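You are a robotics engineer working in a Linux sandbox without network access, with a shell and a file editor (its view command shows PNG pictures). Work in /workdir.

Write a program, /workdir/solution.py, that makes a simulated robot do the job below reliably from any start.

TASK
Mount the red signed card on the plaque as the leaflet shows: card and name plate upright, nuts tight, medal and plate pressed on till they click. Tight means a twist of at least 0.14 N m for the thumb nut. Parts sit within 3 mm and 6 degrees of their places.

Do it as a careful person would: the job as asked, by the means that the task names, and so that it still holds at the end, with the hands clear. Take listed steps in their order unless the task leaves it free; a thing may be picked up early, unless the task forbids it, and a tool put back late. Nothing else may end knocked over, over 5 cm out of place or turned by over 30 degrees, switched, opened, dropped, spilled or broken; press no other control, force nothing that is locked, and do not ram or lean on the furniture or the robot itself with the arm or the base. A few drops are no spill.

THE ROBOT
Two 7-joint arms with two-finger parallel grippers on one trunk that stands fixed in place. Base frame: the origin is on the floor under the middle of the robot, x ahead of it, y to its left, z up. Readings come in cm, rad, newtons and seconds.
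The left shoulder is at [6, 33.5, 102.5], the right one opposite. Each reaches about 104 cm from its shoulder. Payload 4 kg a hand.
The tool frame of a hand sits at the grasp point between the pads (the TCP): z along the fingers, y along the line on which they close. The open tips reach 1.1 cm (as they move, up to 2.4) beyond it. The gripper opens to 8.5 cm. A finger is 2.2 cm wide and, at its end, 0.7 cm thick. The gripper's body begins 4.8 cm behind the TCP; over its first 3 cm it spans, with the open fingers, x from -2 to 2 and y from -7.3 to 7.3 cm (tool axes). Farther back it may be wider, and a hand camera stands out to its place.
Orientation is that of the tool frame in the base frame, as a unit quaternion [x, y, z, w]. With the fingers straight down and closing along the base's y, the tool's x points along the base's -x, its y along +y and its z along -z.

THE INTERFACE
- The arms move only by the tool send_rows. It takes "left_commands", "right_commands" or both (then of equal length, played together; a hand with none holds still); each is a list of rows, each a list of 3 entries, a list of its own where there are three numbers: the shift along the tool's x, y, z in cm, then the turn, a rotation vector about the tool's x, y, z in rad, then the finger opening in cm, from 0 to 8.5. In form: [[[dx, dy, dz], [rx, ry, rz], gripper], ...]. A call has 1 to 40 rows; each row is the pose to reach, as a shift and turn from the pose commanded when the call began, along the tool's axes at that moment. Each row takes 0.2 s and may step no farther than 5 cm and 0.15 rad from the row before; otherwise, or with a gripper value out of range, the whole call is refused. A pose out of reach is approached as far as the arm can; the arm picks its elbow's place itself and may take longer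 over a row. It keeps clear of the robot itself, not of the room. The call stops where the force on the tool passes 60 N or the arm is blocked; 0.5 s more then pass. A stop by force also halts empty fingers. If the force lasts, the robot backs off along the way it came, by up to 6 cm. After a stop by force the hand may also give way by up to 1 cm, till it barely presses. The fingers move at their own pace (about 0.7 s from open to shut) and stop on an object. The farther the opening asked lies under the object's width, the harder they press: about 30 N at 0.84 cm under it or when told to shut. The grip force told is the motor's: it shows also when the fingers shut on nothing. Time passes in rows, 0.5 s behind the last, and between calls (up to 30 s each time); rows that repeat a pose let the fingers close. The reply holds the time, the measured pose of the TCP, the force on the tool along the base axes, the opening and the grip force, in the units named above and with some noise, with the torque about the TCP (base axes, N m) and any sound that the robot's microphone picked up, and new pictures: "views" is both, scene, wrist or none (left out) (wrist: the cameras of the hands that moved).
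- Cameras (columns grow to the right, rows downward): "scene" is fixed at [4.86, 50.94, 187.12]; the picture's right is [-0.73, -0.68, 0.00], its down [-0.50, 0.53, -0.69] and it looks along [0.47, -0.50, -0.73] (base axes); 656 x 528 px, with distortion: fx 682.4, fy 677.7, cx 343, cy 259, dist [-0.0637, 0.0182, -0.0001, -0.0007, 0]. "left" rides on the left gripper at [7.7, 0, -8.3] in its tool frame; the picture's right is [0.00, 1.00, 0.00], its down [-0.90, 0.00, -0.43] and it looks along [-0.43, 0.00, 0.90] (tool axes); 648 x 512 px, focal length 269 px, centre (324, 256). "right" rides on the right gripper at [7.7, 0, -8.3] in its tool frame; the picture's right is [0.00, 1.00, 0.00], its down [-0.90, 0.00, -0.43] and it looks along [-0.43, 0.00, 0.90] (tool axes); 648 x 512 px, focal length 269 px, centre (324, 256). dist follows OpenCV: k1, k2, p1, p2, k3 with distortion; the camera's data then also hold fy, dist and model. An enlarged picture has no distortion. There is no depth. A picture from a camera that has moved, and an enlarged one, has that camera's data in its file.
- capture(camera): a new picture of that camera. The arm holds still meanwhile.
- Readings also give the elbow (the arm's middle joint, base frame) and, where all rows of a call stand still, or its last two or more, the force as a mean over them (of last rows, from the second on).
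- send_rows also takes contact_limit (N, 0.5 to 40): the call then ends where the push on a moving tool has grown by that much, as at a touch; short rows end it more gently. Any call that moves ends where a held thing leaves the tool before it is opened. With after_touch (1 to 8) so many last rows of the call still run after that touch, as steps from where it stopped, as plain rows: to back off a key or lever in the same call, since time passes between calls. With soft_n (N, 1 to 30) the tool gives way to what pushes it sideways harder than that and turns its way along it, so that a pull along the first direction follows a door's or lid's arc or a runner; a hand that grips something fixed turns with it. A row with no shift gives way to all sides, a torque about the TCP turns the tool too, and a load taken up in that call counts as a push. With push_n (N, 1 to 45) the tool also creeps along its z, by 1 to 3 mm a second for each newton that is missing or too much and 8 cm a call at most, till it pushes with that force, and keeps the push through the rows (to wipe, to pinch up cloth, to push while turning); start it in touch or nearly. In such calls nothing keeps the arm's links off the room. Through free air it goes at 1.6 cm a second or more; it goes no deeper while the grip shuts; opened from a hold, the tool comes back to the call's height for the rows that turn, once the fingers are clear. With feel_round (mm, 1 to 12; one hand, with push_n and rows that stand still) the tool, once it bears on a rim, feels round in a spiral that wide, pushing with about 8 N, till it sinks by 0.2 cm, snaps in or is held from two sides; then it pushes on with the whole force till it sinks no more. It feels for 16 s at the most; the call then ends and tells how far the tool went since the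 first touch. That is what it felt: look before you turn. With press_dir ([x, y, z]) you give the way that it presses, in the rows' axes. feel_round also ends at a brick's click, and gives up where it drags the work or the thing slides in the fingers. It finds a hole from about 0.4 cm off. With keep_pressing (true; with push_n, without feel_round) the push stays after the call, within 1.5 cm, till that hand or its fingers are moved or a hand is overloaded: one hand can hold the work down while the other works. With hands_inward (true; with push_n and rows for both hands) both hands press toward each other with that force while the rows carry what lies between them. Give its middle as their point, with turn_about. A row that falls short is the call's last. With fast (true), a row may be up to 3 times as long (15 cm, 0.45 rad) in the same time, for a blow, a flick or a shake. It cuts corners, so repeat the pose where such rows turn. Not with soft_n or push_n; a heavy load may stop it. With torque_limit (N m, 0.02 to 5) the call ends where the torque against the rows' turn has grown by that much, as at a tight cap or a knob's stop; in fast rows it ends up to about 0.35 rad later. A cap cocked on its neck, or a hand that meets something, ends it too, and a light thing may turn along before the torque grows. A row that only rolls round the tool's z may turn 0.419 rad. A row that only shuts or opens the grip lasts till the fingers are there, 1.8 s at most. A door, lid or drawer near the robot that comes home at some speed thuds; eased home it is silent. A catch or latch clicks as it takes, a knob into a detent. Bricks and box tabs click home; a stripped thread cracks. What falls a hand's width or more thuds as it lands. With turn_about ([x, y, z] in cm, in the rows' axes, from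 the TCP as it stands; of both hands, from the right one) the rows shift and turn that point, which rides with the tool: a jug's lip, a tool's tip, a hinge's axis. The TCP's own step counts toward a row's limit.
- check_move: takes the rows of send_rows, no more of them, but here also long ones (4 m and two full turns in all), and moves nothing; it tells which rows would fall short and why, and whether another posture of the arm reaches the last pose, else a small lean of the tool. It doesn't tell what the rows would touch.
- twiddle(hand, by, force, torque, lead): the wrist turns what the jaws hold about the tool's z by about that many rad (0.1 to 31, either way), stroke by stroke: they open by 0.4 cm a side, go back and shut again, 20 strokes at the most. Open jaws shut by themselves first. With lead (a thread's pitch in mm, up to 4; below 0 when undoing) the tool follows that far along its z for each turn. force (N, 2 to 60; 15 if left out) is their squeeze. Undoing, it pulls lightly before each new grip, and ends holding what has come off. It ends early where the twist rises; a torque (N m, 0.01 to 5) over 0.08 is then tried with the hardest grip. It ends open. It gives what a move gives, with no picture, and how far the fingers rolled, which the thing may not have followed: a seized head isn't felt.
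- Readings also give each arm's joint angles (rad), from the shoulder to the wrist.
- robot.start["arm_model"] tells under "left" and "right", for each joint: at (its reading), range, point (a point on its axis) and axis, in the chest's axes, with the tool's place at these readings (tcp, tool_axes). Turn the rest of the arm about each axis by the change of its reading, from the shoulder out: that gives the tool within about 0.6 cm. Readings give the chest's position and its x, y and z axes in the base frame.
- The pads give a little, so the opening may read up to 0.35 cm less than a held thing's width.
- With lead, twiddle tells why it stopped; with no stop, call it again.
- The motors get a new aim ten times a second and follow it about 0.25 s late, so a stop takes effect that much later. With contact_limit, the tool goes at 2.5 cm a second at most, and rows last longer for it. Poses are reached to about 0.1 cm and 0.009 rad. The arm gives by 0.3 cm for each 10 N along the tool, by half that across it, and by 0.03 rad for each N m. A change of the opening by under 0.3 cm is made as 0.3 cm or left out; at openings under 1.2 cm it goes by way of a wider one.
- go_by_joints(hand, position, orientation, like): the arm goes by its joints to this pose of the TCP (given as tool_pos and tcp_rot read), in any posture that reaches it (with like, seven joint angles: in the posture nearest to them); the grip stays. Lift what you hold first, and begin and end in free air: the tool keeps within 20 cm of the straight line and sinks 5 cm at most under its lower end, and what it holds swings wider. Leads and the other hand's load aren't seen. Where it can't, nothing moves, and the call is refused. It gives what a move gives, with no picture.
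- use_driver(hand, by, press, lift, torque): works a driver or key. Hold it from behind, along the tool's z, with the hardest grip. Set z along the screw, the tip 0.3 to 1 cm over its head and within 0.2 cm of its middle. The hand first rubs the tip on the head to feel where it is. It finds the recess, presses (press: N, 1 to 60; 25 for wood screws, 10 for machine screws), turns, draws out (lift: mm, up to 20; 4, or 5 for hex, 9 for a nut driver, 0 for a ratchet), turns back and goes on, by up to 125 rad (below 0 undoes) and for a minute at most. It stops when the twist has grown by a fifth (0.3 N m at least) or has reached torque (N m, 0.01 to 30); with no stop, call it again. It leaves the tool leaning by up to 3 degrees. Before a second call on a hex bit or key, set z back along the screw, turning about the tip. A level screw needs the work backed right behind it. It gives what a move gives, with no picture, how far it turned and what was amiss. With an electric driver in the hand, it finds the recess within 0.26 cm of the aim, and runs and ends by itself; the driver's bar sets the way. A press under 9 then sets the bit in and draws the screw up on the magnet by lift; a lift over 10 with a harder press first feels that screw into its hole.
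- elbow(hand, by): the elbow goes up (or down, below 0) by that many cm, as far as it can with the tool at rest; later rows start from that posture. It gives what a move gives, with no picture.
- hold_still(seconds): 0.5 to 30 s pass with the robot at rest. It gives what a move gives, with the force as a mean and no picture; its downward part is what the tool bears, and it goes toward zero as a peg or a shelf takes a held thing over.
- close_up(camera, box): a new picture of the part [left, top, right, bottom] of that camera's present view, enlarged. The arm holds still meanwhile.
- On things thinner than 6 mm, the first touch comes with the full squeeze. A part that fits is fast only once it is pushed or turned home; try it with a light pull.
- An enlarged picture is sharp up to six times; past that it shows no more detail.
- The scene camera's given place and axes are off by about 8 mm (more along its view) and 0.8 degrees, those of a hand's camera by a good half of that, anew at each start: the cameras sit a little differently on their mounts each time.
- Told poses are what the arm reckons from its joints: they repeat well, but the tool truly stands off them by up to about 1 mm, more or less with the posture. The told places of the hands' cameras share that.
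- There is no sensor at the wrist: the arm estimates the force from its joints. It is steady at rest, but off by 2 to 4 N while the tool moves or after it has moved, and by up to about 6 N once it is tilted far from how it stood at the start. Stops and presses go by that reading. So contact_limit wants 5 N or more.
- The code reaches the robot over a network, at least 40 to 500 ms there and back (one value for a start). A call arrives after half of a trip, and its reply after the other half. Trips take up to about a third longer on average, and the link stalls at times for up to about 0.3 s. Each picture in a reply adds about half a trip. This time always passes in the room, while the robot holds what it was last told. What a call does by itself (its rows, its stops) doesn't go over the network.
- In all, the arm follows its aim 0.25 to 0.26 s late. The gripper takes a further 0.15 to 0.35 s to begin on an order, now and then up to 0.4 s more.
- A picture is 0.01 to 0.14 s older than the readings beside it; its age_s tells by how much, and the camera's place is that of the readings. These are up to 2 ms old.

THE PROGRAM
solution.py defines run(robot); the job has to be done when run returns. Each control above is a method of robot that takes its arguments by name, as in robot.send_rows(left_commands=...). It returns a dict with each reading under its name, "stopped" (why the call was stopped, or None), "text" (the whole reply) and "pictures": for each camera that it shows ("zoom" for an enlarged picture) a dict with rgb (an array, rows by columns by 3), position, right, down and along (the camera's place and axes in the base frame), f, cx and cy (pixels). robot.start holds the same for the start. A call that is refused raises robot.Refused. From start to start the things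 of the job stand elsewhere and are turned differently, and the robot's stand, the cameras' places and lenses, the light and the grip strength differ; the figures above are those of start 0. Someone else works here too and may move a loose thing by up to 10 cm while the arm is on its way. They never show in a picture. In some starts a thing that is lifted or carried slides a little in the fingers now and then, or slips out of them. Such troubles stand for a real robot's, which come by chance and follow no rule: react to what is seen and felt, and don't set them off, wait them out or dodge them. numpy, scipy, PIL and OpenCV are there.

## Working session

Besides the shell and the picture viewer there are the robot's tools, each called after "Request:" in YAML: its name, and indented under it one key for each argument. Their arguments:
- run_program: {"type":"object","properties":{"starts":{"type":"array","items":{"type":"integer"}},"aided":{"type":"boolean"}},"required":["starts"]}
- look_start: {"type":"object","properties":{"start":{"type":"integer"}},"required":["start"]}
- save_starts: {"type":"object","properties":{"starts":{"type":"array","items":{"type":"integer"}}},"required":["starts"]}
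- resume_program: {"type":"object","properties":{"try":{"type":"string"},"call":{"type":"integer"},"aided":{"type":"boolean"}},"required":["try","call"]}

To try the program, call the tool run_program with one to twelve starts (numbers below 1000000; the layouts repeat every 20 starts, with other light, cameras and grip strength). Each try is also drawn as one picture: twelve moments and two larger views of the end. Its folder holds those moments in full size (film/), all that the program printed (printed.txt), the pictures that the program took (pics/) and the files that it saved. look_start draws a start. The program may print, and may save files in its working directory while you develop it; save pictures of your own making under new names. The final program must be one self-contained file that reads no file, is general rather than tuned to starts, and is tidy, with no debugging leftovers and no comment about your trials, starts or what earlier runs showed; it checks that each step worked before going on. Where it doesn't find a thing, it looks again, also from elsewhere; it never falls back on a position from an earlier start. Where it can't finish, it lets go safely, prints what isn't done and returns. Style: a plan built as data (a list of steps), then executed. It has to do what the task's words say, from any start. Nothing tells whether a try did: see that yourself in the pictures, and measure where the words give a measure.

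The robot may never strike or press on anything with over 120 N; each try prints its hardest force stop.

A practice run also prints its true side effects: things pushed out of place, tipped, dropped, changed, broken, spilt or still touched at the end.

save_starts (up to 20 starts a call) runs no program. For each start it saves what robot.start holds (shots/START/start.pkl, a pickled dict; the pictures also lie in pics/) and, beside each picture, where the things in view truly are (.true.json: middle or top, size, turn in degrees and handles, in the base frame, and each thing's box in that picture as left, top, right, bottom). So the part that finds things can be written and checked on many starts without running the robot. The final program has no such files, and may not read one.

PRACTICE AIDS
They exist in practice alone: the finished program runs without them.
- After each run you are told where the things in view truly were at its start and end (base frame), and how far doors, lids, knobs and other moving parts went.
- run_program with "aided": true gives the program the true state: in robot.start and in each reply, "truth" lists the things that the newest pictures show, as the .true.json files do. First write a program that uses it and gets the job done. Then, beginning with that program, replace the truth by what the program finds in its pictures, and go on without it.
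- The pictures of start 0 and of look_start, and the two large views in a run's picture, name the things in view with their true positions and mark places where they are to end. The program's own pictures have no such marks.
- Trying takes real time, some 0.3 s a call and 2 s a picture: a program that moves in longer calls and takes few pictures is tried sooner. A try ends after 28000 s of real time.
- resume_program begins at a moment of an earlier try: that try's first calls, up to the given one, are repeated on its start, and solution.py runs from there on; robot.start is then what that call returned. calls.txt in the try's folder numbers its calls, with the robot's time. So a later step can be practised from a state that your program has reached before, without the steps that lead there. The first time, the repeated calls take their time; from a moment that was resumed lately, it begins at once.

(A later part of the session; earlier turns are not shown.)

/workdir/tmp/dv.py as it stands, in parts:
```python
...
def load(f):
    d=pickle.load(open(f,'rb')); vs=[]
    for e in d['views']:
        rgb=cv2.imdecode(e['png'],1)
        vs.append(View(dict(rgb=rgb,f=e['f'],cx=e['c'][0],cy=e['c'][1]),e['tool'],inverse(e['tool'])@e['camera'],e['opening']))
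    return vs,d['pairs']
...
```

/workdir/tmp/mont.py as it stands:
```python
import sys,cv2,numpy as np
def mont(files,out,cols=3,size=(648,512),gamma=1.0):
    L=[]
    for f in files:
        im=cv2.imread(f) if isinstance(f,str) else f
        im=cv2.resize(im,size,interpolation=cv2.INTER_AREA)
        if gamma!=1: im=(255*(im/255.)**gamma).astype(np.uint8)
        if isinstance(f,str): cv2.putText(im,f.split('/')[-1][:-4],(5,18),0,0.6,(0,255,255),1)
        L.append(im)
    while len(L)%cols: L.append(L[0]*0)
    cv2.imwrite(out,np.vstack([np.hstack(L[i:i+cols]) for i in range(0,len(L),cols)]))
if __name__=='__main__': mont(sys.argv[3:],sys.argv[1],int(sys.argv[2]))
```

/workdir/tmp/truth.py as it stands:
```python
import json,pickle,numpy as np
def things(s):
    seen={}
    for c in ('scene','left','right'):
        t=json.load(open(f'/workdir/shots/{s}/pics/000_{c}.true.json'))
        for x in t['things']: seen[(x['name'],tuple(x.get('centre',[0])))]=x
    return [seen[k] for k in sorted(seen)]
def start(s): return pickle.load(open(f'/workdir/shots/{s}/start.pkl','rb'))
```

```bash
cd /workdir; for s in 80 81 82 83 84 85 86 87 88 89 90 91; do grep -h " table \| fixture leaflet" runs/018_start$s/log.txt | head -2 | cut -c1-150 | sed "s/^/$s /"; done; cat tmp/dv.py tmp/viz.py; ls runs/018_start91/dbg | head -3
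```

```text
80   34 #15 table 0.51 [55.81 -7.06 96.41|-88.5° t0.0°] 0.71 [56.34 -7.81 95.27|-88.7° t0.1°]
80   34 #15 fixture leaflet 0.47/0.86[66.61 -3.33 93.07|-90.2° t63.0°] 0.37/0.55[66.57 -20.51 93.07|-90.1° t63.0°] 0.24/0.67[66.66 11.20 93.07|-90.3° t63
81   32 #16 table 0.62 [39.43 -13.49 96.52|82.6° t0.0°] 0.50 [40.05 -13.61 95.52|83.3° t0.1°]
81   32 #16 fixture leaflet 0.52/0.71[50.97 -4.38 93.32|-90.9° t62.9°] 0.35/0.33[53.73 -24.80 93.32|10.3° t63.1°] 0.33/0.41[69.01 -32.47 93.32|-20.7° t63
82   32 #15 table 0.60 [49.21 -6.55 96.54|82.6° t0.0°] 0.44 [50.09 -6.43 97.08|81.6° t0.0°]
82   32 #15 fixture leaflet 0.49/0.58[60.34 4.64 94.88|-88.9° t63.0°] 0.42/0.39[60.54 -6.15 94.88|-88.5° t63.0°] 0.34/0.48[60.26 10.82 94.88|-88.8° t63.0
83   37 #15 table 0.56 [59.50 -14.93 96.45|5.9° t0.0°] 0.58 [59.74 -14.77 96.12|6.2° t0.0°]
83   37 #15 fixture leaflet 0.40/0.56[70.99 -8.94 93.92|-90.1° t63.0°] 0.34/0.50[41.75 -40.43 93.92|-89.8° t63.0°] 0.32/0.50[41.80 -25.16 93.92|-90.6° t6
84   34 #15 table 0.64 [43.87 4.94 96.45|94.4° t0.0°] 0.55 [43.68 4.85 96.31|94.1° t0.1°]
84   34 #15 fixture leaflet 0.47/0.72[56.76 11.43 94.11|-88.9° t63.0°] 0.40/0.33[56.36 1.89 94.11|-91.2° t63.0°] 0.39/0.54[56.59 19.10 94.11|-88.6° t63.0
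85   33 #15 table 0.59 [44.38 7.43 96.48|-88.5° t0.0°] 0.71 [44.49 7.22 94.56|-88.8° t0.0°]
85   33 #15 fixture leaflet 0.39/0.52[56.80 0.06 92.36|-88.5° t63.0°] 0.37/0.77[56.53 9.89 92.36|-88.7° t63.1°] 0.27/0.32[56.58 -11.05 92.36|26.3° t63.0°
86   35 #15 table 0.59 [43.97 -4.08 96.55|-88.5° t0.0°] 0.54 [44.28 -4.43 95.29|-92.6° t0.1°]
86   35 #15 fixture leaflet 0.50/0.62[57.51 3.88 93.08|-90.7° t63.0°] 0.37/0.42[56.74 24.64 93.09|-178.2° t63.0°] 0.29/0.26[35.54 -21.70 93.09|-91.0° t63
87   32 #15 table 0.58 [49.90 6.06 96.44|88.5° t0.0°] 0.55 [50.85 6.70 95.27|87.6° t0.1°]
87   32 #15 fixture leaflet 0.46/0.00[72.29 13.51 93.07|90.8° t63.0°] 0.38/0.43[61.29 0.17 93.07|-90.9° t63.0°] 0.38/0.00[72.26 18.99 93.07|90.8° t63.0°]
88   32 #15 table 0.61 [40.13 -1.99 96.47|-94.4° t0.0°] 0.69 [40.42 -2.74 95.45|-95.9° t0.1°]
88   32 #15 fixture leaflet 0.52/0.64[51.55 0.97 93.25|-89.0° t63.0°] 0.33/0.36[29.74 -36.34 93.25|-89.7° t63.1°] 0.31/0.43[51.23 15.48 93.25|-89.8° t63.
89   33 #16 table 0.57 [49.70 -12.49 92.49|0.0° t0.0°] 0.51 [50.17 -13.72 90.92|-1.1° t0.1°]
89   33 #16 fixture leaflet 0.54/0.65[64.12 -7.82 88.72|-90.5° t63.0°] 0.44/0.57[64.01 -18.20 88.72|-90.7° t63.0°] 0.24/0.36[60.86 8.01 88.72|176.4° t63.
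90   34 #15 table 0.61 [55.25 5.10 96.42|94.4° t0.0°] 0.80 [55.44 5.80 95.52|95.3° t0.1°]
90   34 #15 fixture leaflet 0.49/0.79[66.61 10.69 93.32|-89.7° t63.0°] 0.46/0.55[66.82 -1.22 93.32|-89.0° t63.0°] 0.33/0.37[43.47 -29.34 93.32|-88.4° t63
91   32 #15 table 0.60 [45.29 2.03 100.47|-88.5° t0.0°] 0.43 [45.75 1.84 101.00|-89.5° t0.0°]
91   32 #15 fixture leaflet 0.48/0.51[54.36 3.76 98.80|-91.1° t63.0°] 0.39/0.39[54.22 -3.70 98.80|-91.4° t63.0°] 0.29/0.56[54.63 19.11 98.80|-89.9° t63.0
"""dv.py out.png cols pkl... : draws the fitted shapes in the saved debug views"""
from viz import *
import glob
KINDS={k.name:k for k in (plaque,leaflet,frame_rest,card_rest,other_card,bed,card,cover,nut,medal,plate)}
def load(f):
    d=pickle.load(open(f,'rb')); vs=[]
    for e in d['views']:
        rgb=cv2.imdecode(e['png'],1)
        vs.append(View(dict(rgb=rgb,f=e['f'],cx=e['c'][0],cy=e['c'][1]),e['tool'],inverse(e['tool'])@e['camera'],e['opening']))
    return vs,d['pairs']
if __name__=='__main__':
    ims=[]
    for f in sys.argv[3:]:
        sel=None
        if ':' in f: f,sel=f.split(':'); sel=[int(x) for x in sel.split(',')]
        vs,pairs=load(f)
        for i,v in enumerate(vs):
            if sel and i not in sel and i-len(vs) not in sel: continue
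            t=f.split('/')[-1][:-4]
            if pairs: ims.append(draw(KINDS[pairs[0][0]].shape,pairs[0][1],v,text=t))
            else: ims.append(v.rgb[...,::-1].copy())
    mont(ims,sys.argv[1],int(sys.argv[2]))
import sys,pickle,time; sys.path.insert(0,'/workdir'); sys.path.insert(0,'/workdir/tmp')
import core; from core import *
from truth import things
from mont import mont
np.set_printoptions(precision=3,suppress=True,linewidth=170)
NOM=shift(7.687,0,-8.3)@turn(y=-0.4444)@turn(z=np.pi/2)
def camof(j):
    c=placed(np.eye(4),j['position']); c[:3,:3]=Rotation.from_matrix(np.c_[j['right'],j['down'],j['along']]).as_matrix(); return c
import os
BYTOOL=os.environ.get('BYTOOL')
def V(e,mount=None): return View(e['pic'],e['tool'] if BYTOOL else camof(e['pic'])@inverse(NOM),NOM if mount is None else mount,e['opening'])
def draw(shape,pose,v,crop=True,text=None,size=(648,512),reach=0.06,mag=1.25):
    im=v.rgb[...,::-1].copy()
    P=v.project(apply(pose,shape.hull)); lo,hi=P.min(0),P.max(0)
    if crop:
        k=min(size[0]/(hi-lo)[0],size[1]/(hi-lo)[1])/mag; o=(lo+hi)/2*k-np.array(size)/2
    else: k=size[0]/648;o=np.zeros(2)
    im=cv2.warpAffine(im,np.array([[k,0,-o[0]],[0,k,-o[1]]]),size,flags=cv2.INTER_CUBIC)
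    p,a,off,c=find_edges(shape,pose,v,reach)
    for q,f,cl in zip(v.project(apply(pose,p))*k-o,off,c):
        col=(0,255,0) if abs(f)<reach/2 and cl>0.3 else (0,0,255)
        cv2.circle(im,tuple(int(x) for x in q*16),12,col,-1,cv2.LINE_AA,4)
    if text: cv2.putText(im,text,(4,16),0,.55,(0,255,255),1)
    return im
def tpose(t,dz):
    return shift(*t['centre'])@turn(z=np.radians(t['yaw']))@shift(z=dz)
KN={'walnut plaque':(plaque,-0.1),'card bed':(bed,.6),'acrylic cover':(cover,.3),'signed card':(card,.2),'football medal':(medal,.75),'name plate':(plate,.75),'thumb nut':(nut,.7)}
import re,ast
def truths(s):
    """complete truth of a layout from the aided pictures of a collection"""
    T={}
    for t in things(s%20): T[(t['name'],tuple(np.round(t.get('centre',[0]))))]=t
    try:
        for e in pickle.load(open(f'/workdir/data/d{s}.pkl','rb')):
            tr=e['truth']; tr=tr['things'] if isinstance(tr,dict) else tr
            for t in tr or []:
                if 'yaw' in t and not any(u['name']==t['name'] and np.linalg.norm(np.subtract(u['centre'],t['centre']))<1 for u in T.values()): T[(t['name'],tuple(t['centre']))]=t
    except FileNotFoundError: pass
    return list(T.values())
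0015_overview.pkl
0034_calfail.pkl
0053_calfail.pkl
```

```bash
cd /workdir/tmp && cat > t_table.py <<'E'
from dv import *
ims=[]
for s in (91,89,82):
    vs,_=load(sorted(glob.glob(f'../runs/018_start{s}/dbg/*overview.pkl'))[0])
    ims+=[v.rgb[...,::-1].copy() for v in vs]
mont(ims,'a.png',4,(486,384))
E
python t_table.py
```

```text
(no output)
```

View /workdir/tmp/a.png

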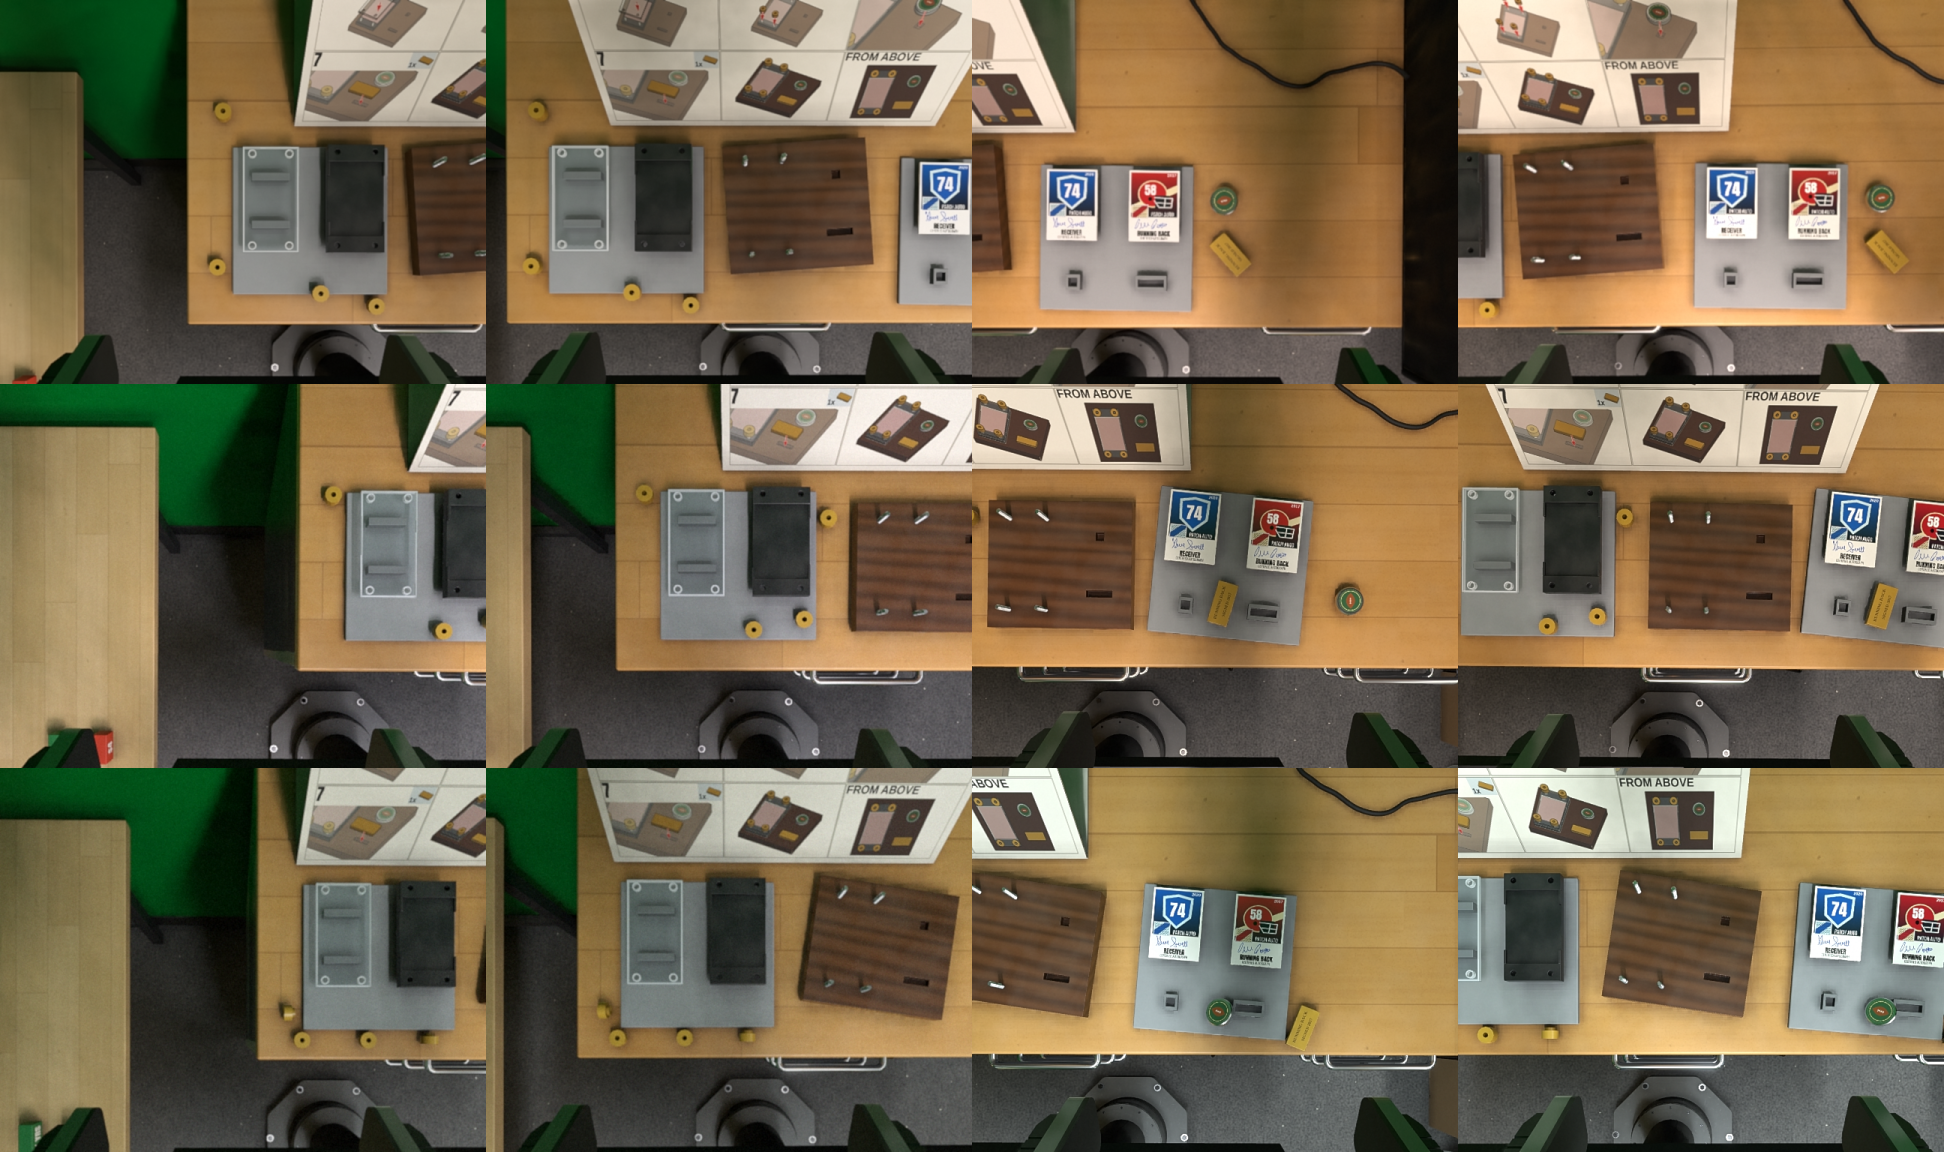

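```bash
cd /workdir && grep -n "STEP 5" runs/018_start81/log.txt; awk '/STEP 5/{f=1} f' runs/018_start81/log.txt | head -42 | cut -c1-230
```

```text
151:1162 #585 STEP 5 set the cover on the studs
1162 #585 STEP 5 set the cover on the studs
1162 #585 plan cover left final w 7.00 held [0.00 0.00 1.11|-90.0° t180.0°] pick [41.52 15.21 96.62|-0.2° t179.7°] place [40.03 -9.92 98.06|-6.3° t179.7°]
1172 #592 plaque left [39.71 -13.77 95.06|-96.7° t0.3°] 0.38
1172 #592 plan cover left final w 7.00 held [0.00 0.00 1.11|-90.0° t180.0°] pick [41.52 15.21 96.62|-0.2° t179.7°] place [40.18 -9.78 97.95|-6.7° t179.7°]
1176 #595 confirm cover [-0.011 -0.002 0.009] [-0.010 0.326 -0.037] joint 0.63 own 0.74
1181 #598 grip cover left [41.48 15.18 96.66|-0.3° t179.8°] open 6.98 N 29.10 miss [0.028 -0.032 0.031] F [1.700 -0.400 -0.100]
1184 #601 hold cover FIRM 0.73[-0.021 0.020 -0.008]-0.14 0.75[-0.019 0.019 -0.025]-0.09
1188 #602    > send_rows stopped in row 12 (left hand): the held thing left the tool
1189 #603 SETBACK the cover has slipped out of the fingers
1200 #611 inspect right cover [40.192 -9.852 98.177] -> [37.91 -9.84 99.69|83.3° t28.4°] fit 0.22 colour 0.45 above 4.51
1216 #617 inspect right cover [37.911 -9.837 99.692] -> [37.47 -9.61 101.35|83.1° t11.9°] fit 0.18 colour 0.31 above 6.99
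1245 #631 sighting cover 0.56 [40.73 -4.79 95.54|84.0° t0.0°]
1254 #637 inspect right cover [40.725 -4.788 95.542] -> [40.53 -4.55 95.79|83.4° t42.5°] fit 0.46 colour 0.52 above 0.03
1276 #643 plaque right [39.56 -13.86 95.17|-96.3° t0.3°] 0.37
1276 #643 plan cover right drag w 0.00 held [0.20 -0.00 4.78|-0.0° t137.5°] pick [40.51 -4.75 100.57|83.4° t180.0°] place [42.36 -3.98 100.49|83.4° t180.0°]
1285 #645 drag from [0.008 0.007 -0.597] F [-1.200 0.800 1.000]
1286 #646 drag to [1.868 0.757 -1.247] F [-0.500 -0.400 2.100]
1294 #653 inspect right cover [42.359 -3.982 95.891] -> [40.52 -4.55 95.75|83.3° t42.2°] fit 0.52 colour 0.53 above -0.02
1314 #659 plaque right [39.63 -13.91 95.15|-96.3° t0.3°] 0.41
1314 #659 plan cover right drag w 0.00 held [0.20 -0.00 4.79|-0.0° t137.8°] pick [40.50 -4.75 100.55|83.3° t180.0°] place [42.34 -3.98 100.49|83.3° t180.0°]
1320 #661    > elbow right hand out of reach, approached as far as the arm can: row 1
1324 #662 drag from [0.084 0.008 -0.535] F [-2.600 0.700 1.900]
1326 #663 drag to [1.884 0.728 -1.245] F [-1.200 1.400 0.300]
1333 #670 inspect right cover [42.344 -3.982 95.880] -> [40.57 -4.54 95.74|83.1° t42.0°] fit 0.50 colour 0.34 above -0.05
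1345 #677 plaque right [39.55 -13.90 95.15|-96.4° t0.3°] 0.34
1345 #677 plan cover right drag w 0.00 held [0.20 -0.00 4.81|-0.0° t138.0°] pick [40.55 -4.74 100.55|83.1° t180.0°] place [42.40 -3.97 100.52|83.1° t180.0°]
1354 #679 drag from [0.006 -0.004 -0.633] F [-0.900 0.200 0.600]
1356 #680 drag to [1.846 0.716 -1.603] F [-1.000 0.600 1.900]
1363 #687 inspect right cover [42.402 -3.971 95.881] -> [40.73 -4.43 100.78|76.7° t33.7°] fit 0.23 colour 0.54 above 3.99
1391 #701 sighting cover 0.57 [40.62 -4.73 95.54|84.0° t0.0°]
1400 #707 inspect right cover [40.618 -4.728 95.542] -> [40.54 -4.54 95.76|83.4° t42.2°] fit 0.51 colour 0.53 above 0.00
1420 #713 plaque right [39.59 -13.89 95.13|-96.3° t0.3°] 0.43
1420 #713 plan cover right drag w 0.00 held [0.20 -0.00 4.77|-0.0° t137.8°] pick [40.52 -4.75 100.53|83.4° t180.0°] place [42.36 -3.98 100.47|83.4° t180.0°]
1428 #715 drag from [-0.026 0.045 -0.621] F [-0.500 -0.100 2.200]
1430 #716 drag to [1.854 0.755 -1.281] F [-0.200 2.300 3.000]
1438 #723 inspect right cover [42.363 -3.980 95.870] -> [40.58 -4.54 95.71|83.3° t42.0°] fit 0.48 colour 0.53 above -0.06
1456 #729 plaque right [39.57 -13.93 95.14|-96.1° t0.3°] 0.33
1456 #729 plan cover right drag w 0.00 held [0.20 -0.00 4.78|-0.0° t138.0°] pick [40.55 -4.74 100.49|83.3° t180.0°] place [42.40 -3.98 100.48|83.3° t180.0°]
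1462 #731    > elbow right hand out of reach, approached as far as the arm can: row 1
1466 #732 drag from [-0.004 -0.030 -0.599] F [-0.300 0.400 2.600]
1468 #733 drag to [1.786 0.820 -1.269] F [-1.600 0.400 2.100]
1476 #740 inspect right cover [42.402 -3.975 95.877] -> [40.58 -4.55 95.73|83.2° t42.0°] fit 0.49 colour 0.54 above -0.05
```

```bash
cd /workdir && awk '/STEP 9/{f=1} f' runs/018_start85/log.txt | head -32 | cut -c1-260
```

```text
1120 #366 STEP 9 screw thumb nut 4 down tight
1120 #366 plan thumb nut left final w 2.06 held [0.00 0.00 1.42|0.0° t180.0°] pick [33.09 26.56 95.91|18.9° t162.7°] place [39.05 8.70 99.80|-29.2° t179.5°]
1126 #369 confirm thumb nut [-0.000 0.005 -0.012] [0.374 0.026 0.580] joint 0.70 own 0.68
1131 #372 grip thumb nut left [33.08 26.56 95.87|19.7° t162.8°] open 2.07 N 36.50 miss [0.022 0.005 -0.023] F [-0.100 -0.500 0.300]
1132 #373    > send_rows stopped in row 3 (left hand): the held thing left the tool
1134 #375 SETBACK the thumb nut has slipped out of the fingers
1142 #382 inspect left thumb nut [33.746 26.563 94.120] -> [32.60 26.99 94.36|10.2° t47.0°] fit 0.78 colour 0.48 above -0.00
1151 #388 plaque left [44.71 7.04 95.10|-89.2° t0.5°] 0.56
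1151 #388 plan thumb nut right final w 2.06 held [0.00 0.00 1.82|150.0° t180.0°] pick [31.36 27.48 95.60|148.0° t133.0°] place [39.03 8.67 100.17|60.8° t179.5°]
1162 #395 plaque right [44.77 7.07 95.18|-89.0° t0.5°] 0.47
1162 #395 plan thumb nut right final w 2.06 held [0.00 0.00 1.82|150.0° t180.0°] pick [31.36 27.48 95.60|148.0° t133.0°] place [39.08 8.68 100.24|61.0° t179.5°]
1168 #401 inspect right thumb nut [33.073 26.807 94.287] -> [32.64 27.01 94.39|11.5° t47.4°] fit 0.78 colour 0.57 above 0.03
1168 #401 plan thumb nut right final w 2.06 held [0.00 0.00 1.82|-30.0° t180.0°] pick [31.40 27.51 95.62|-30.7° t132.6°] place [39.08 8.68 100.24|61.0° t179.5°]
1174 #402    > send_rows right hand out of reach, approached as far as the arm can: row 13 (row 13: the arm would meet the robot's body; short by 0.2 cm and 0.07 rad)
1174 #402 SHORT right [29.76 28.17 97.25|-30.7° t132.6°] [29.01 27.16 98.22|10.8° t144.5°] [1.620 0.913 0.375 0.840 0.328 1.443 -1.306] (np.float64(1.5564040946111675), np.float64(1.8074771712123032), np.float64(1.9267858696116313))
1175 #403    > send_rows right hand out of reach, approached as far as the arm can: row 1 (row 1: the arm would meet the robot's body; short by 0.3 cm and 0.105 rad)
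1175 #403 SHORT right [29.76 28.17 97.25|-30.7° t132.6°] [29.00 27.15 98.20|11.0° t144.5°] [1.620 0.913 0.375 0.841 0.328 1.442 -1.304] (np.float64(1.5564040946111675), np.float64(1.8074771712123032), np.float64(1.9267858696116313))
1175 #403 SETBACK the right hand fell short of its goal
1175 #403 plan thumb nut right final w 2.06 held [0.00 0.00 1.82|-30.0° t180.0°] pick [31.40 27.51 95.62|-30.7° t132.6°] place [39.08 8.68 100.24|61.0° t179.5°]
1176 #404    > send_rows right hand out of reach, approached as far as the arm can: row 1 (row 1: the arm would meet the robot's body; short by 0.3 cm and 0.105 rad)
1176 #404 SHORT right [29.76 28.17 97.25|-30.7° t132.6°] [29.00 27.15 98.21|11.0° t144.5°] [1.620 0.913 0.375 0.841 0.328 1.442 -1.304] (np.float64(1.5564040946111675), np.float64(1.8074771712123032), np.float64(1.9267858696116313))
1177 #405    > send_rows right hand out of reach, approached as far as the arm can: row 1 (row 1: the arm would meet the robot's body; short by 0.3 cm and 0.105 rad)
1177 #405 SHORT right [29.76 28.17 97.25|-30.7° t132.6°] [29.00 27.15 98.21|11.1° t144.4°] [1.620 0.913 0.375 0.841 0.328 1.442 -1.304] (np.float64(1.5564040946111675), np.float64(1.8074771712123032), np.float64(1.9267858696116313))
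1177 #405 SETBACK the right hand fell short of its goal
1177 #405 plan thumb nut right final w 2.06 held [0.00 0.00 1.82|-30.0° t180.0°] pick [31.40 27.51 95.62|-30.7° t132.6°] place [39.08 8.68 100.24|61.0° t179.5°]
1178 #406    > send_rows right hand out of reach, approached as far as the arm can: row 1 (row 1: the arm would meet the robot's body; short by 0.3 cm and 0.105 rad)
1178 #406 SHORT right [29.76 28.17 97.25|-30.7° t132.6°] [29.00 27.15 98.21|11.0° t144.5°] [1.620 0.913 0.375 0.841 0.328 1.442 -1.304] (np.float64(1.5564040946111675), np.float64(1.8074771712123032), np.float64(1.9267858696116313))
1179 #407    > send_rows right hand out of reach, approached as far as the arm can: row 1 (row 1: the arm would meet the robot's body; short by 0.3 cm and 0.105 rad)
1179 #407 SHORT right [29.76 28.17 97.25|-30.7° t132.6°] [29.00 27.15 98.21|11.0° t144.5°] [1.620 0.913 0.375 0.841 0.328 1.442 -1.304] (np.float64(1.5564040946111675), np.float64(1.8074771712123032), np.float64(1.9267858696116313))
1179 #407 SETBACK the right hand fell short of its goal
1179 #407 plan thumb nut right final w 2.06 held [0.00 0.00 1.82|-30.0° t180.0°] pick [31.40 27.51 95.62|-30.7° t132.6°] place [39.08 8.68 100.24|61.0° t179.5°]
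1180 #408    > send_rows right hand out of reach, approached as far as the arm can: row 1 (row 1: the arm would meet the robot's body; short by 0.3 cm and 0.105 rad)
```

```bash
cd /workdir && awk '/STEP 3/{f=1} f' runs/018_start88/log.txt | grep -v " plaque \(left\|right\)" | head -34 | cut -c1-200; grep -n "SETBACK\|STEP" runs/018_start88/log.txt | cut -c1-90 | head -40
```

```text
 336 #166 STEP 3 set the card bed on the studs
 336 #166 plan card bed left final w 7.00 held [0.00 0.00 0.53|-90.0° t180.0°] pick [41.64 14.47 96.72|0.6° t179.7°] place [40.66 0.86 96.93|-6.2° t179.7°]
 353 #172 plan card bed left final w 7.00 held [0.00 0.00 0.53|-90.0° t180.0°] pick [41.64 14.47 96.72|0.6° t179.7°] place [40.51 0.92 96.94|-6.0° t179.7°]
 357 #175 confirm card bed [0.023 0.013 0.011] [0.556 0.027 -0.103] joint 0.55 own 0.66
 362 #178 grip card bed left [41.69 14.52 96.77|0.6° t179.2°] open 7.00 N 22.00 miss [-0.020 0.038 0.035] F [0.500 1.900 1.100]
 365 #181 hold card bed FIRM 0.66[0.020 0.014 -0.003]0.13 0.68[0.026 0.015 -0.018]0.26
 368 #182    > send_rows stopped in row 6 (left hand): the held thing left the tool
 369 #183 SETBACK the card bed has slipped out of the fingers
 377 #190 inspect left card bed [40.786 3.862 98.067] -> [39.03 6.09 100.22|87.3° t30.8°] fit 0.21 colour 0.31 above 2.42
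 404 #203 sighting card bed 0.58 [41.07 9.57 96.21|86.4° t0.0°]
 414 #210 inspect left card bed [41.067 9.575 96.206] -> [41.28 9.60 95.33|87.7° t20.6°] fit 0.45 colour 0.68 above -0.09
 437 #217 plan card bed left drag w 0.00 held [0.00 0.00 2.41|-90.0° t159.4°] pick [41.28 9.60 97.73|-2.3° t180.0°] place [42.28 9.60 98.54|-2.3° t180.0°]
 460 #220    > send_rows stopped in row 19 (left hand): TOUCH
 460 #220 drag from [0.055 -0.008 -0.244] F [-0.100 0.300 0.400]
 461 #221 drag to [0.925 -0.138 -0.274] F [-1.600 0.000 7.900]
 469 #228 inspect left card bed [42.289 9.808 95.976] -> [42.11 9.56 95.38|88.5° t20.7°] fit 0.46 colour 0.67 above -0.04
 491 #235 plan card bed left drag w 0.00 held [0.00 0.00 2.41|-90.0° t159.3°] pick [42.11 9.56 97.79|-1.5° t180.0°] place [43.11 9.56 98.47|-1.5° t180.0°]
 514 #238    > send_rows stopped in row 19 (left hand): TOUCH
 514 #238 drag from [0.031 -0.088 -0.328] F [1.400 1.700 0.900]
 516 #239 drag to [0.851 -0.158 -0.368] F [-3.200 -0.300 7.400]
 524 #246 inspect left card bed [43.120 9.770 95.907] -> [42.91 9.57 95.36|89.2° t20.0°] fit 0.50 colour 0.63 above -0.01
 545 #253 plan card bed left drag w 0.00 held [0.00 0.00 2.41|-90.0° t160.0°] pick [42.91 9.57 97.76|-0.8° t180.0°] place [43.91 9.57 98.37|-0.8° t180.0°]
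 567 #256 drag from [0.000 -0.066 -0.304] F [-2.200 2.300 6.000]
 568 #257 drag to [0.960 -0.096 -0.344] F [-0.900 -0.200 6.600]
 576 #264 inspect left card bed [43.909 9.771 95.797] -> [43.74 9.62 95.39|90.6° t20.2°] fit 0.51 colour 0.62 above 0.04
 598 #271 plan card bed left drag w 0.00 held [0.00 0.00 2.41|-90.0° t159.8°] pick [43.74 9.62 97.79|0.6° t180.0°] place [44.74 9.62 98.29|0.6° t180.0°]
 622 #275 drag from [0.028 -0.067 -0.364] F [0.300 1.400 3.000]
 623 #276 drag to [0.858 -0.187 -0.404] F [-3.700 -0.800 5.600]
 631 #283 inspect left card bed [44.739 9.825 95.722] -> [44.30 9.54 95.40|90.6° t21.2°] fit 0.52 colour 0.64 above -0.01
 655 #290 plan card bed left drag w 0.00 held [0.00 0.00 2.41|-90.0° t158.8°] pick [44.30 9.54 97.81|0.6° t180.0°] place [44.30 10.54 97.97|0.6° t180.0°]
 674 #293 drag from [0.035 -0.042 -0.389] F [-0.500 0.900 1.700]
 676 #294 drag to [0.035 0.338 -0.309] F [0.500 -5.200 8.600]
 683 #301 inspect left card bed [44.300 10.758 95.401] -> [44.22 9.99 95.40|90.5° t21.3°] fit 0.50 colour 0.62 above -0.03
 707 #308 plan card bed left drag w 0.00 held [0.00 0.00 2.41|-90.0° t158.7°] pick [44.22 9.99 97.80|0.5° t180.0°] place [41.22 9.99 98.68|0.5° t180.0°]
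1:   0 #0 STEP 0 bring the hands in front
2:  16 #2 STEP 1 calibrate the hands' cameras
7: 113 #56 STEP 2 find the parts
38: 336 #166 STEP 3 set the card bed on the studs
46: 369 #183 SETBACK the card bed has slipped out of the fingers
123:1131 #458 SETBACK the card bed could not be brought to its place
202:1810 #713 SETBACK the card bed could not be brought to its place
280:2551 #980 SETBACK the card bed could not be brought to its place
356:3236 #1240 SETBACK the card bed could not be brought to its place
386:3510 #1344 SETBACK there is no way to take the card bed as it lies
431:3889 #1495 SETBACK there is no way to take the card bed as it lies
494:4411 #1703 STEP 4 lay the red card upright in the bed
502:4437 #1721 SETBACK the red card has slipped out of the fingers
516:4481 #1753 SETBACK the right hand fell short of its goal
548:4531 #1790 SETBACK the right hand fell short of its goal
582:4616 #1847 STEP 5 set the cover on the studs
585:4621 #1850 SETBACK the cover is not where it was
596:4668 #1881 STEP 6 screw thumb nut 1 down tight
599:4673 #1884 SETBACK the thumb nut is not where it was
615:4918 #1917 STEP 7 screw thumb nut 2 down tight
618:4923 #1920 SETBACK the thumb nut is not where it was
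624:4945 #1936 SETBACK the thumb nut has slipped out of the fingers
634:4991 #1968 SETBACK the thumb nut has slipped out of the fingers
655:5263 #2036 STEP 8 screw thumb nut 3 down tight
670:5486 #2063 STEP 9 screw thumb nut 4 down tight
673:5497 #2067 SETBACK the thumb nut is not where it was
694:5705 #2176 SETBACK there is no way to take the thumb nut as it lies
698:5741 #2186 SETBACK the thumb nut is not where it was
703:5749 #2191 SETBACK the left hand fell short of its goal
708:5754 #2196 SETBACK the left hand fell short of its goal
713:5758 #2201 SETBACK the left hand fell short of its goal
718:5763 #2206 SETBACK the left hand fell short of its goal
726:5768 #2212 SETBACK the left hand fell short of its goal
731:5770 #2214 SETBACK the left hand fell short of its goal
736:5771 #2216 SETBACK the left hand fell short of its goal
741:5773 #2218 SETBACK the left hand fell short of its goal
746:5775 #2220 SETBACK the left hand fell short of its goal
747:5775 #2220 STEP 12 take the hands away
752:5778 #2222 SETBACK the left hand fell short of its goal
757:5780 #2224 SETBACK the left hand fell short of its goal
```

```bash
cd /workdir/tmp && ls ../runs/018_start88/dbg | sed -n 18,30p; python dv.py a.png 4 ../runs/018_start81/dbg/0637_inspect_cover.pkl ../runs/018_start81/dbg/0611_inspect_cover.pkl $(ls ../runs/018_start88/dbg/*inspect_card_bed.pkl | sed -n 2,5p); python -c "
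import cv2; im=cv2.imread('a.png'); cv2.imwrite('a.png',cv2.resize(im,None,fx=.7,fy=.7,interpolation=cv2.INTER_AREA))"
```

```text
0175_confirm_card_bed.pkl
0181_hold_card_bed.pkl
0190_inspect_card_bed.pkl
0203_overview.pkl
0210_inspect_card_bed.pkl
0228_inspect_card_bed.pkl
0246_inspect_card_bed.pkl
0264_inspect_card_bed.pkl
0283_inspect_card_bed.pkl
0301_inspect_card_bed.pkl
0319_inspect_card_bed.pkl
0337_inspect_card_bed.pkl
0355_inspect_card_bed.pkl
```

View /workdir/tmp/a.png

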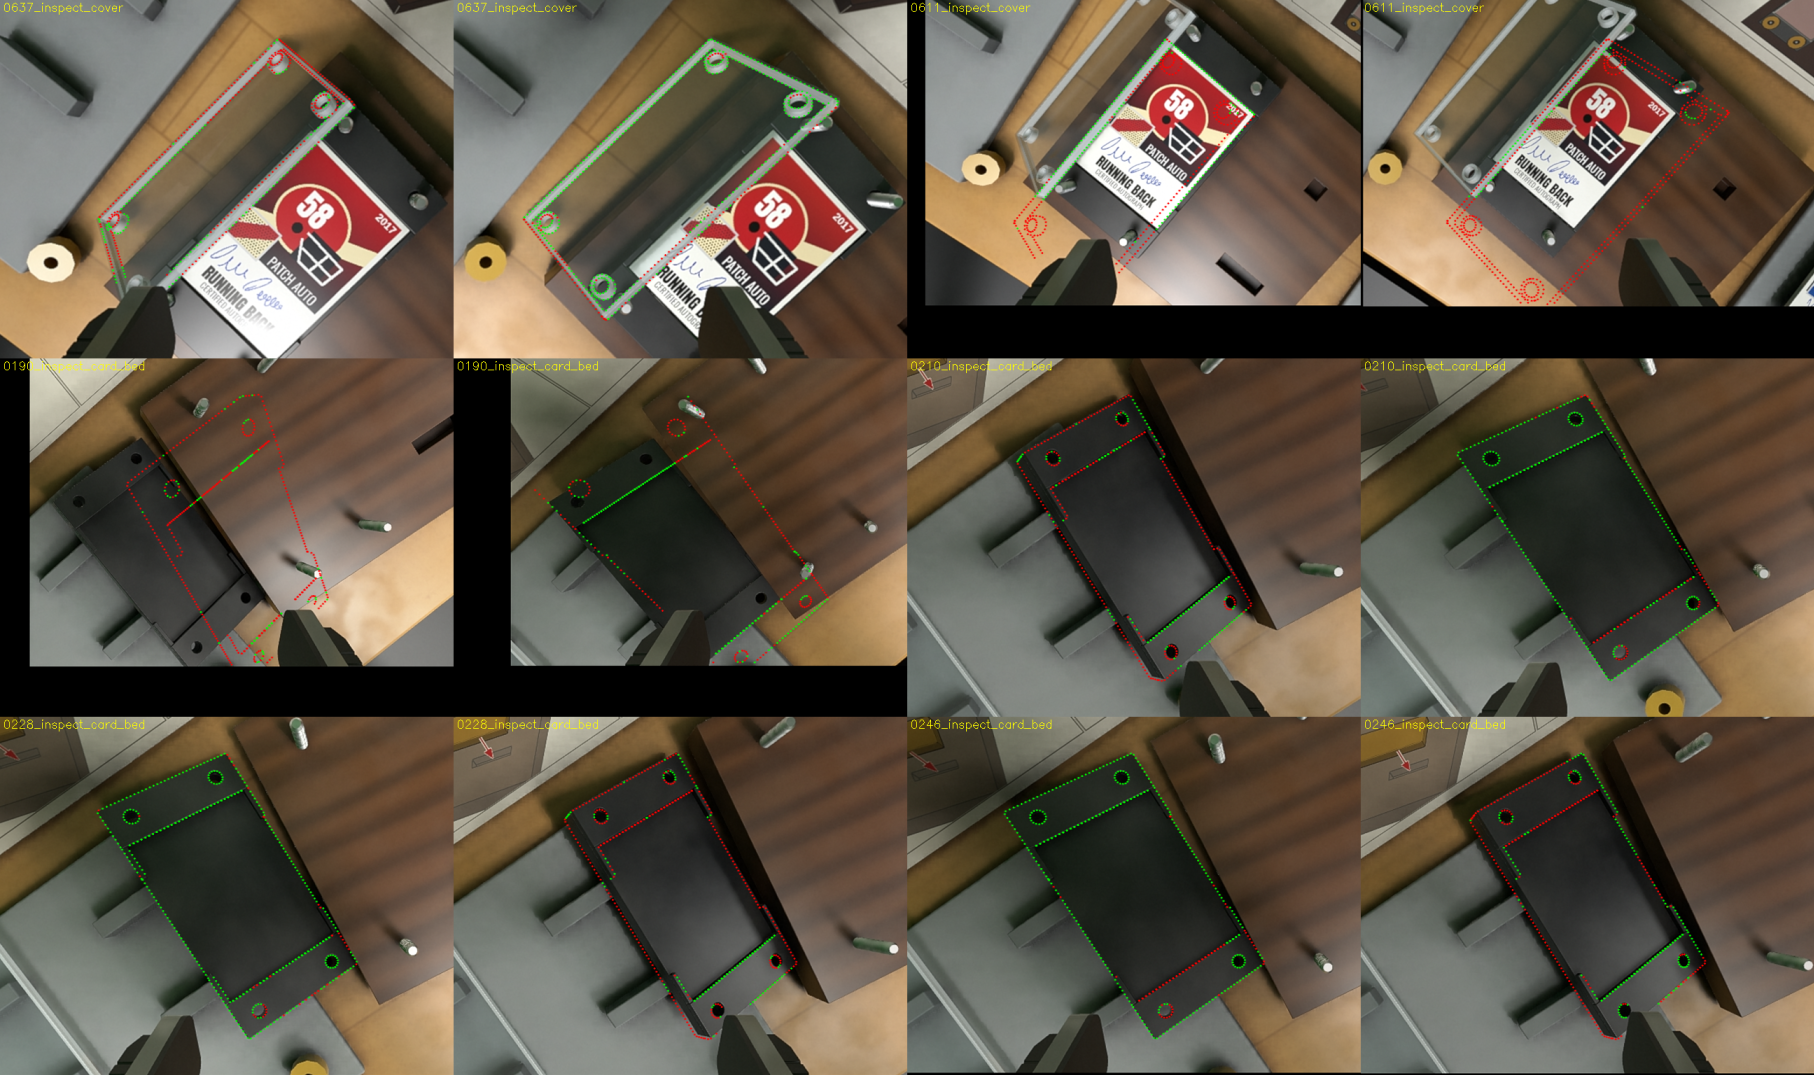

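```bash
cd /workdir && for d in runs/018_start{84,85,88,89} runs/017_start6{6,7}; do echo == $d; awk '/held thing left/{print; n=0; f=1; next} f&&/inspect/&&$0!~/fit 0\.[012]/{print; f=2; next} f==2&&/ plan /{print; f=0}' $d/log.txt | sed 's/> send_rows stopped//; s/: the held thing left the tool//; s/held \[[^]]*\]//; s/colour [0-9.]*//' | cut -c1-150; done; grep -h "hold .* SLID" runs/018*/log.txt | cut -c1-140
```

```text
== runs/018_start84
 668 #265     in row 8 (left hand)
 678 #273 inspect left thumb nut [42.424 21.605 94.920] -> [43.83 19.85 97.69|8.7° t71.1°] fit 0.31  above 3.38
 714 #293 inspect left thumb nut [39.969 26.598 94.604] -> [39.93 26.73 95.21|7.2° t0.3°] fit 0.81  above 0.80
 723 #299 plan thumb nut left final w 2.06  pick [39.94 26.73 96.63|-22.8° t179.7°] place [49.36 7.45 99.79|-26.6° t180.0°]
== runs/018_start85
 328 #180     in row 13 (right hand)
 340 #189 inspect left red card [44.878 10.998 96.697] -> [44.93 8.60 96.63|-88.2° t0.4°] fit 0.84  above 3.38
 348 #195 inspect left red card [44.928 8.597 96.634] -> [44.94 8.58 96.65|-88.2° t0.4°] fit 0.87  above 3.39
 357 #201 plan red card left final w 6.35  pick [44.95 8.57 98.06|1.8° t179.6°] place [44.73 11.00 97.62|0.8° t179.5°]
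 404 #236     in row 6 (left hand)
 430 #250 inspect left cover [49.066 27.147 95.848] -> [46.06 30.18 95.49|90.1° t0.5°] fit 0.58  above 1.91
 440 #256 plan cover left final w 7.00  pick [46.06 30.19 96.60|0.1° t179.5°] place [44.74 11.04 98.01|0.7° t179.5°]
1132 #373     in row 3 (left hand)
1142 #382 inspect left thumb nut [33.746 26.563 94.120] -> [32.60 26.99 94.36|10.2° t47.0°] fit 0.78  above -0.00
1151 #388 plan thumb nut right final w 2.06  pick [31.36 27.48 95.60|148.0° t133.0°] place [39.03 8.67 100.17|60.8° t179.5°]
== runs/018_start88
 368 #182     in row 6 (left hand)
 414 #210 inspect left card bed [41.067 9.575 96.206] -> [41.28 9.60 95.33|87.7° t20.6°] fit 0.45  above -0.09
 437 #217 plan card bed left drag w 0.00  pick [41.28 9.60 97.73|-2.3° t180.0°] place [42.28 9.60 98.54|-2.3° t180.0°]
4436 #1720     in row 4 (right hand)
4445 #1728 inspect right red card [42.772 -27.683 95.158] -> [43.07 -31.64 95.29|-87.8° t0.2°] fit 0.66  above 1.96
4452 #1734 inspect right red card [43.067 -31.636 95.289] -> [43.05 -31.64 95.27|-87.8° t0.2°] fit 0.73  above 1.94
4461 #1740 plan red card right final w 6.35  pick [43.04 -31.64 96.68|2.2° t179.8°] place [40.65 0.90 97.68|-6.4° t179.8°]
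4944 #1934     in row 3 (left hand)
4954 #1943 inspect left thumb nut [31.529 22.666 94.905] -> [31.55 22.68 95.25|-5.0° t0.4°] fit 0.79  above 0.84
4964 #1950 plan thumb nut left final w 2.06  pick [31.56 22.67 96.67|-35.0° t179.6°] place [45.89 -1.97 99.85|-36.1° t179.8°]
4990 #1967     in row 5 (left hand)
4998 #1975 inspect left thumb nut [37.995 11.403 95.405] -> [36.92 9.33 100.33|-1.0° t79.0°] fit 0.30  above 6.10
5030 #1995 inspect left thumb nut [34.998 16.440 94.606] -> [35.14 16.33 95.34|13.3° t0.5°] fit 0.63  above 0.93
5041 #2002 plan thumb nut left final w 2.06  pick [35.15 16.32 96.76|-16.7° t179.5°] place [45.87 -1.99 99.82|-36.2° t179.8°]
== runs/018_start89
 444 #247     in row 3 (left hand)
 452 #256 inspect left card bed [51.504 4.726 96.007] -> [51.46 4.75 96.23|90.2° t0.1°] fit 0.60  above 2.02
 464 #263 plan card bed left final w 7.00  pick [51.46 4.75 96.77|0.2° t179.9°] place [48.64 -9.77 96.91|-0.7° t179.8°]
 536 #313     in row 14 (right hand)
 544 #321 inspect right red card [48.590 -9.759 96.575] -> [48.94 -13.23 96.70|-90.1° t0.5°] fit 0.86  above 3.35
 551 #327 inspect right red card [48.940 -13.234 96.696] -> [48.93 -13.22 96.72|-90.1° t0.4°] fit 0.87  above 3.38
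 559 #333 plan red card right final w 6.35  pick [48.92 -13.22 98.13|-0.1° t179.6°] place [48.60 -9.76 97.72|-0.7° t179.8°]
 666 #407     in row 8 (left hand)
 712 #435 inspect left cover [50.282 4.791 95.603] -> [50.24 4.94 95.67|88.5° t0.2°] fit 0.58  above 2.05
 725 #442 plan cover left final w 7.00  pick [50.24 4.95 96.78|-1.5° t179.8°] place [48.45 -9.80 98.12|-0.4° t179.8°]
1442 #586     in row 8 (left hand)
1450 #594 inspect left thumb nut [52.610 9.909 94.906] -> [48.75 5.90 94.42|-2.7° t72.3°] fit 0.63  above 0.11
1480 #614 inspect left thumb nut [59.838 14.294 94.603] -> [59.24 14.31 94.02|81.3° t90.5°] fit 0.76  above -0.03
1491 #621 plan thumb nut right relay w 2.06  pick [58.63 14.65 95.64|-3.7° t126.7°] place [44.80 10.75 96.52|149.8° t156.8°]
1517 #637     in row 5 (right hand)
1529 #646 inspect left thumb nut [58.632 13.716 95.198] -> [59.72 9.95 94.45|6.7° t16.1°] fit 0.60  above -0.08
1536 #652 inspect left thumb nut [59.722 9.951 94.451] -> [59.73 9.96 93.09|-1.4° t179.9°] fit 0.78  above 0.08
1549 #659 plan thumb nut left relay w 2.06  pick [58.51 9.99 95.65|-1.3° t134.9°] place [43.48 10.04 96.35|179.8° t135.0°]
== runs/017_start66
1151 #352     in row 4 (left hand)
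1161 #360 inspect left thumb nut [33.283 29.315 94.230] -> [33.32 29.59 94.44|3.9° t0.5°] fit 0.75  above 0.10
1161 #360 plan thumb nut left final w 2.06  pick [33.31 29.60 95.86|3.9° t179.5°] place [38.47 -1.76 99.79|-61.5° t179.8°]
1466 #434     in row 7 (right hand)
1509 #460 inspect right name plate [42.401 -29.593 94.830] -> [42.40 -29.44 95.28|-83.9° t1.2°] fit 0.51  above 0.84
1509 #460 plan name plate right final w 5.40  pick [42.43 -29.44 96.69|6.1° t178.8°] place [40.30 -8.51 97.25|-1.6° t179.8°]
1539 #476     in row 10 (right hand)
1547 #482 inspect right name plate [41.754 -28.031 94.480] -> [41.14 -25.50 95.33|-64.4° t1.4°] fit 0.52  above 0.86
1547 #482 plan name plate right final w 5.40  pick [41.13 -25.47 96.74|25.6° t178.6°] place [40.31 -8.51 97.24|-1.6° t179.8°]
== runs/017_start67
 322 #177     in row 12 (right hand)
 332 #184 inspect left red card [50.958 7.428 95.560] -> [51.09 4.39 95.53|-87.1° t1.4°] fit 0.32  above 2.10
 365 #204 inspect left red card [51.305 3.040 95.310] -> [51.08 3.12 95.59|-87.0° t0.2°] fit 0.85  above 2.26
 293 #148 hold card bed SLID 0.26[0.037 0.027 0.001]-0.39 0.71[0.008 -0.002 0.225]0.15
```

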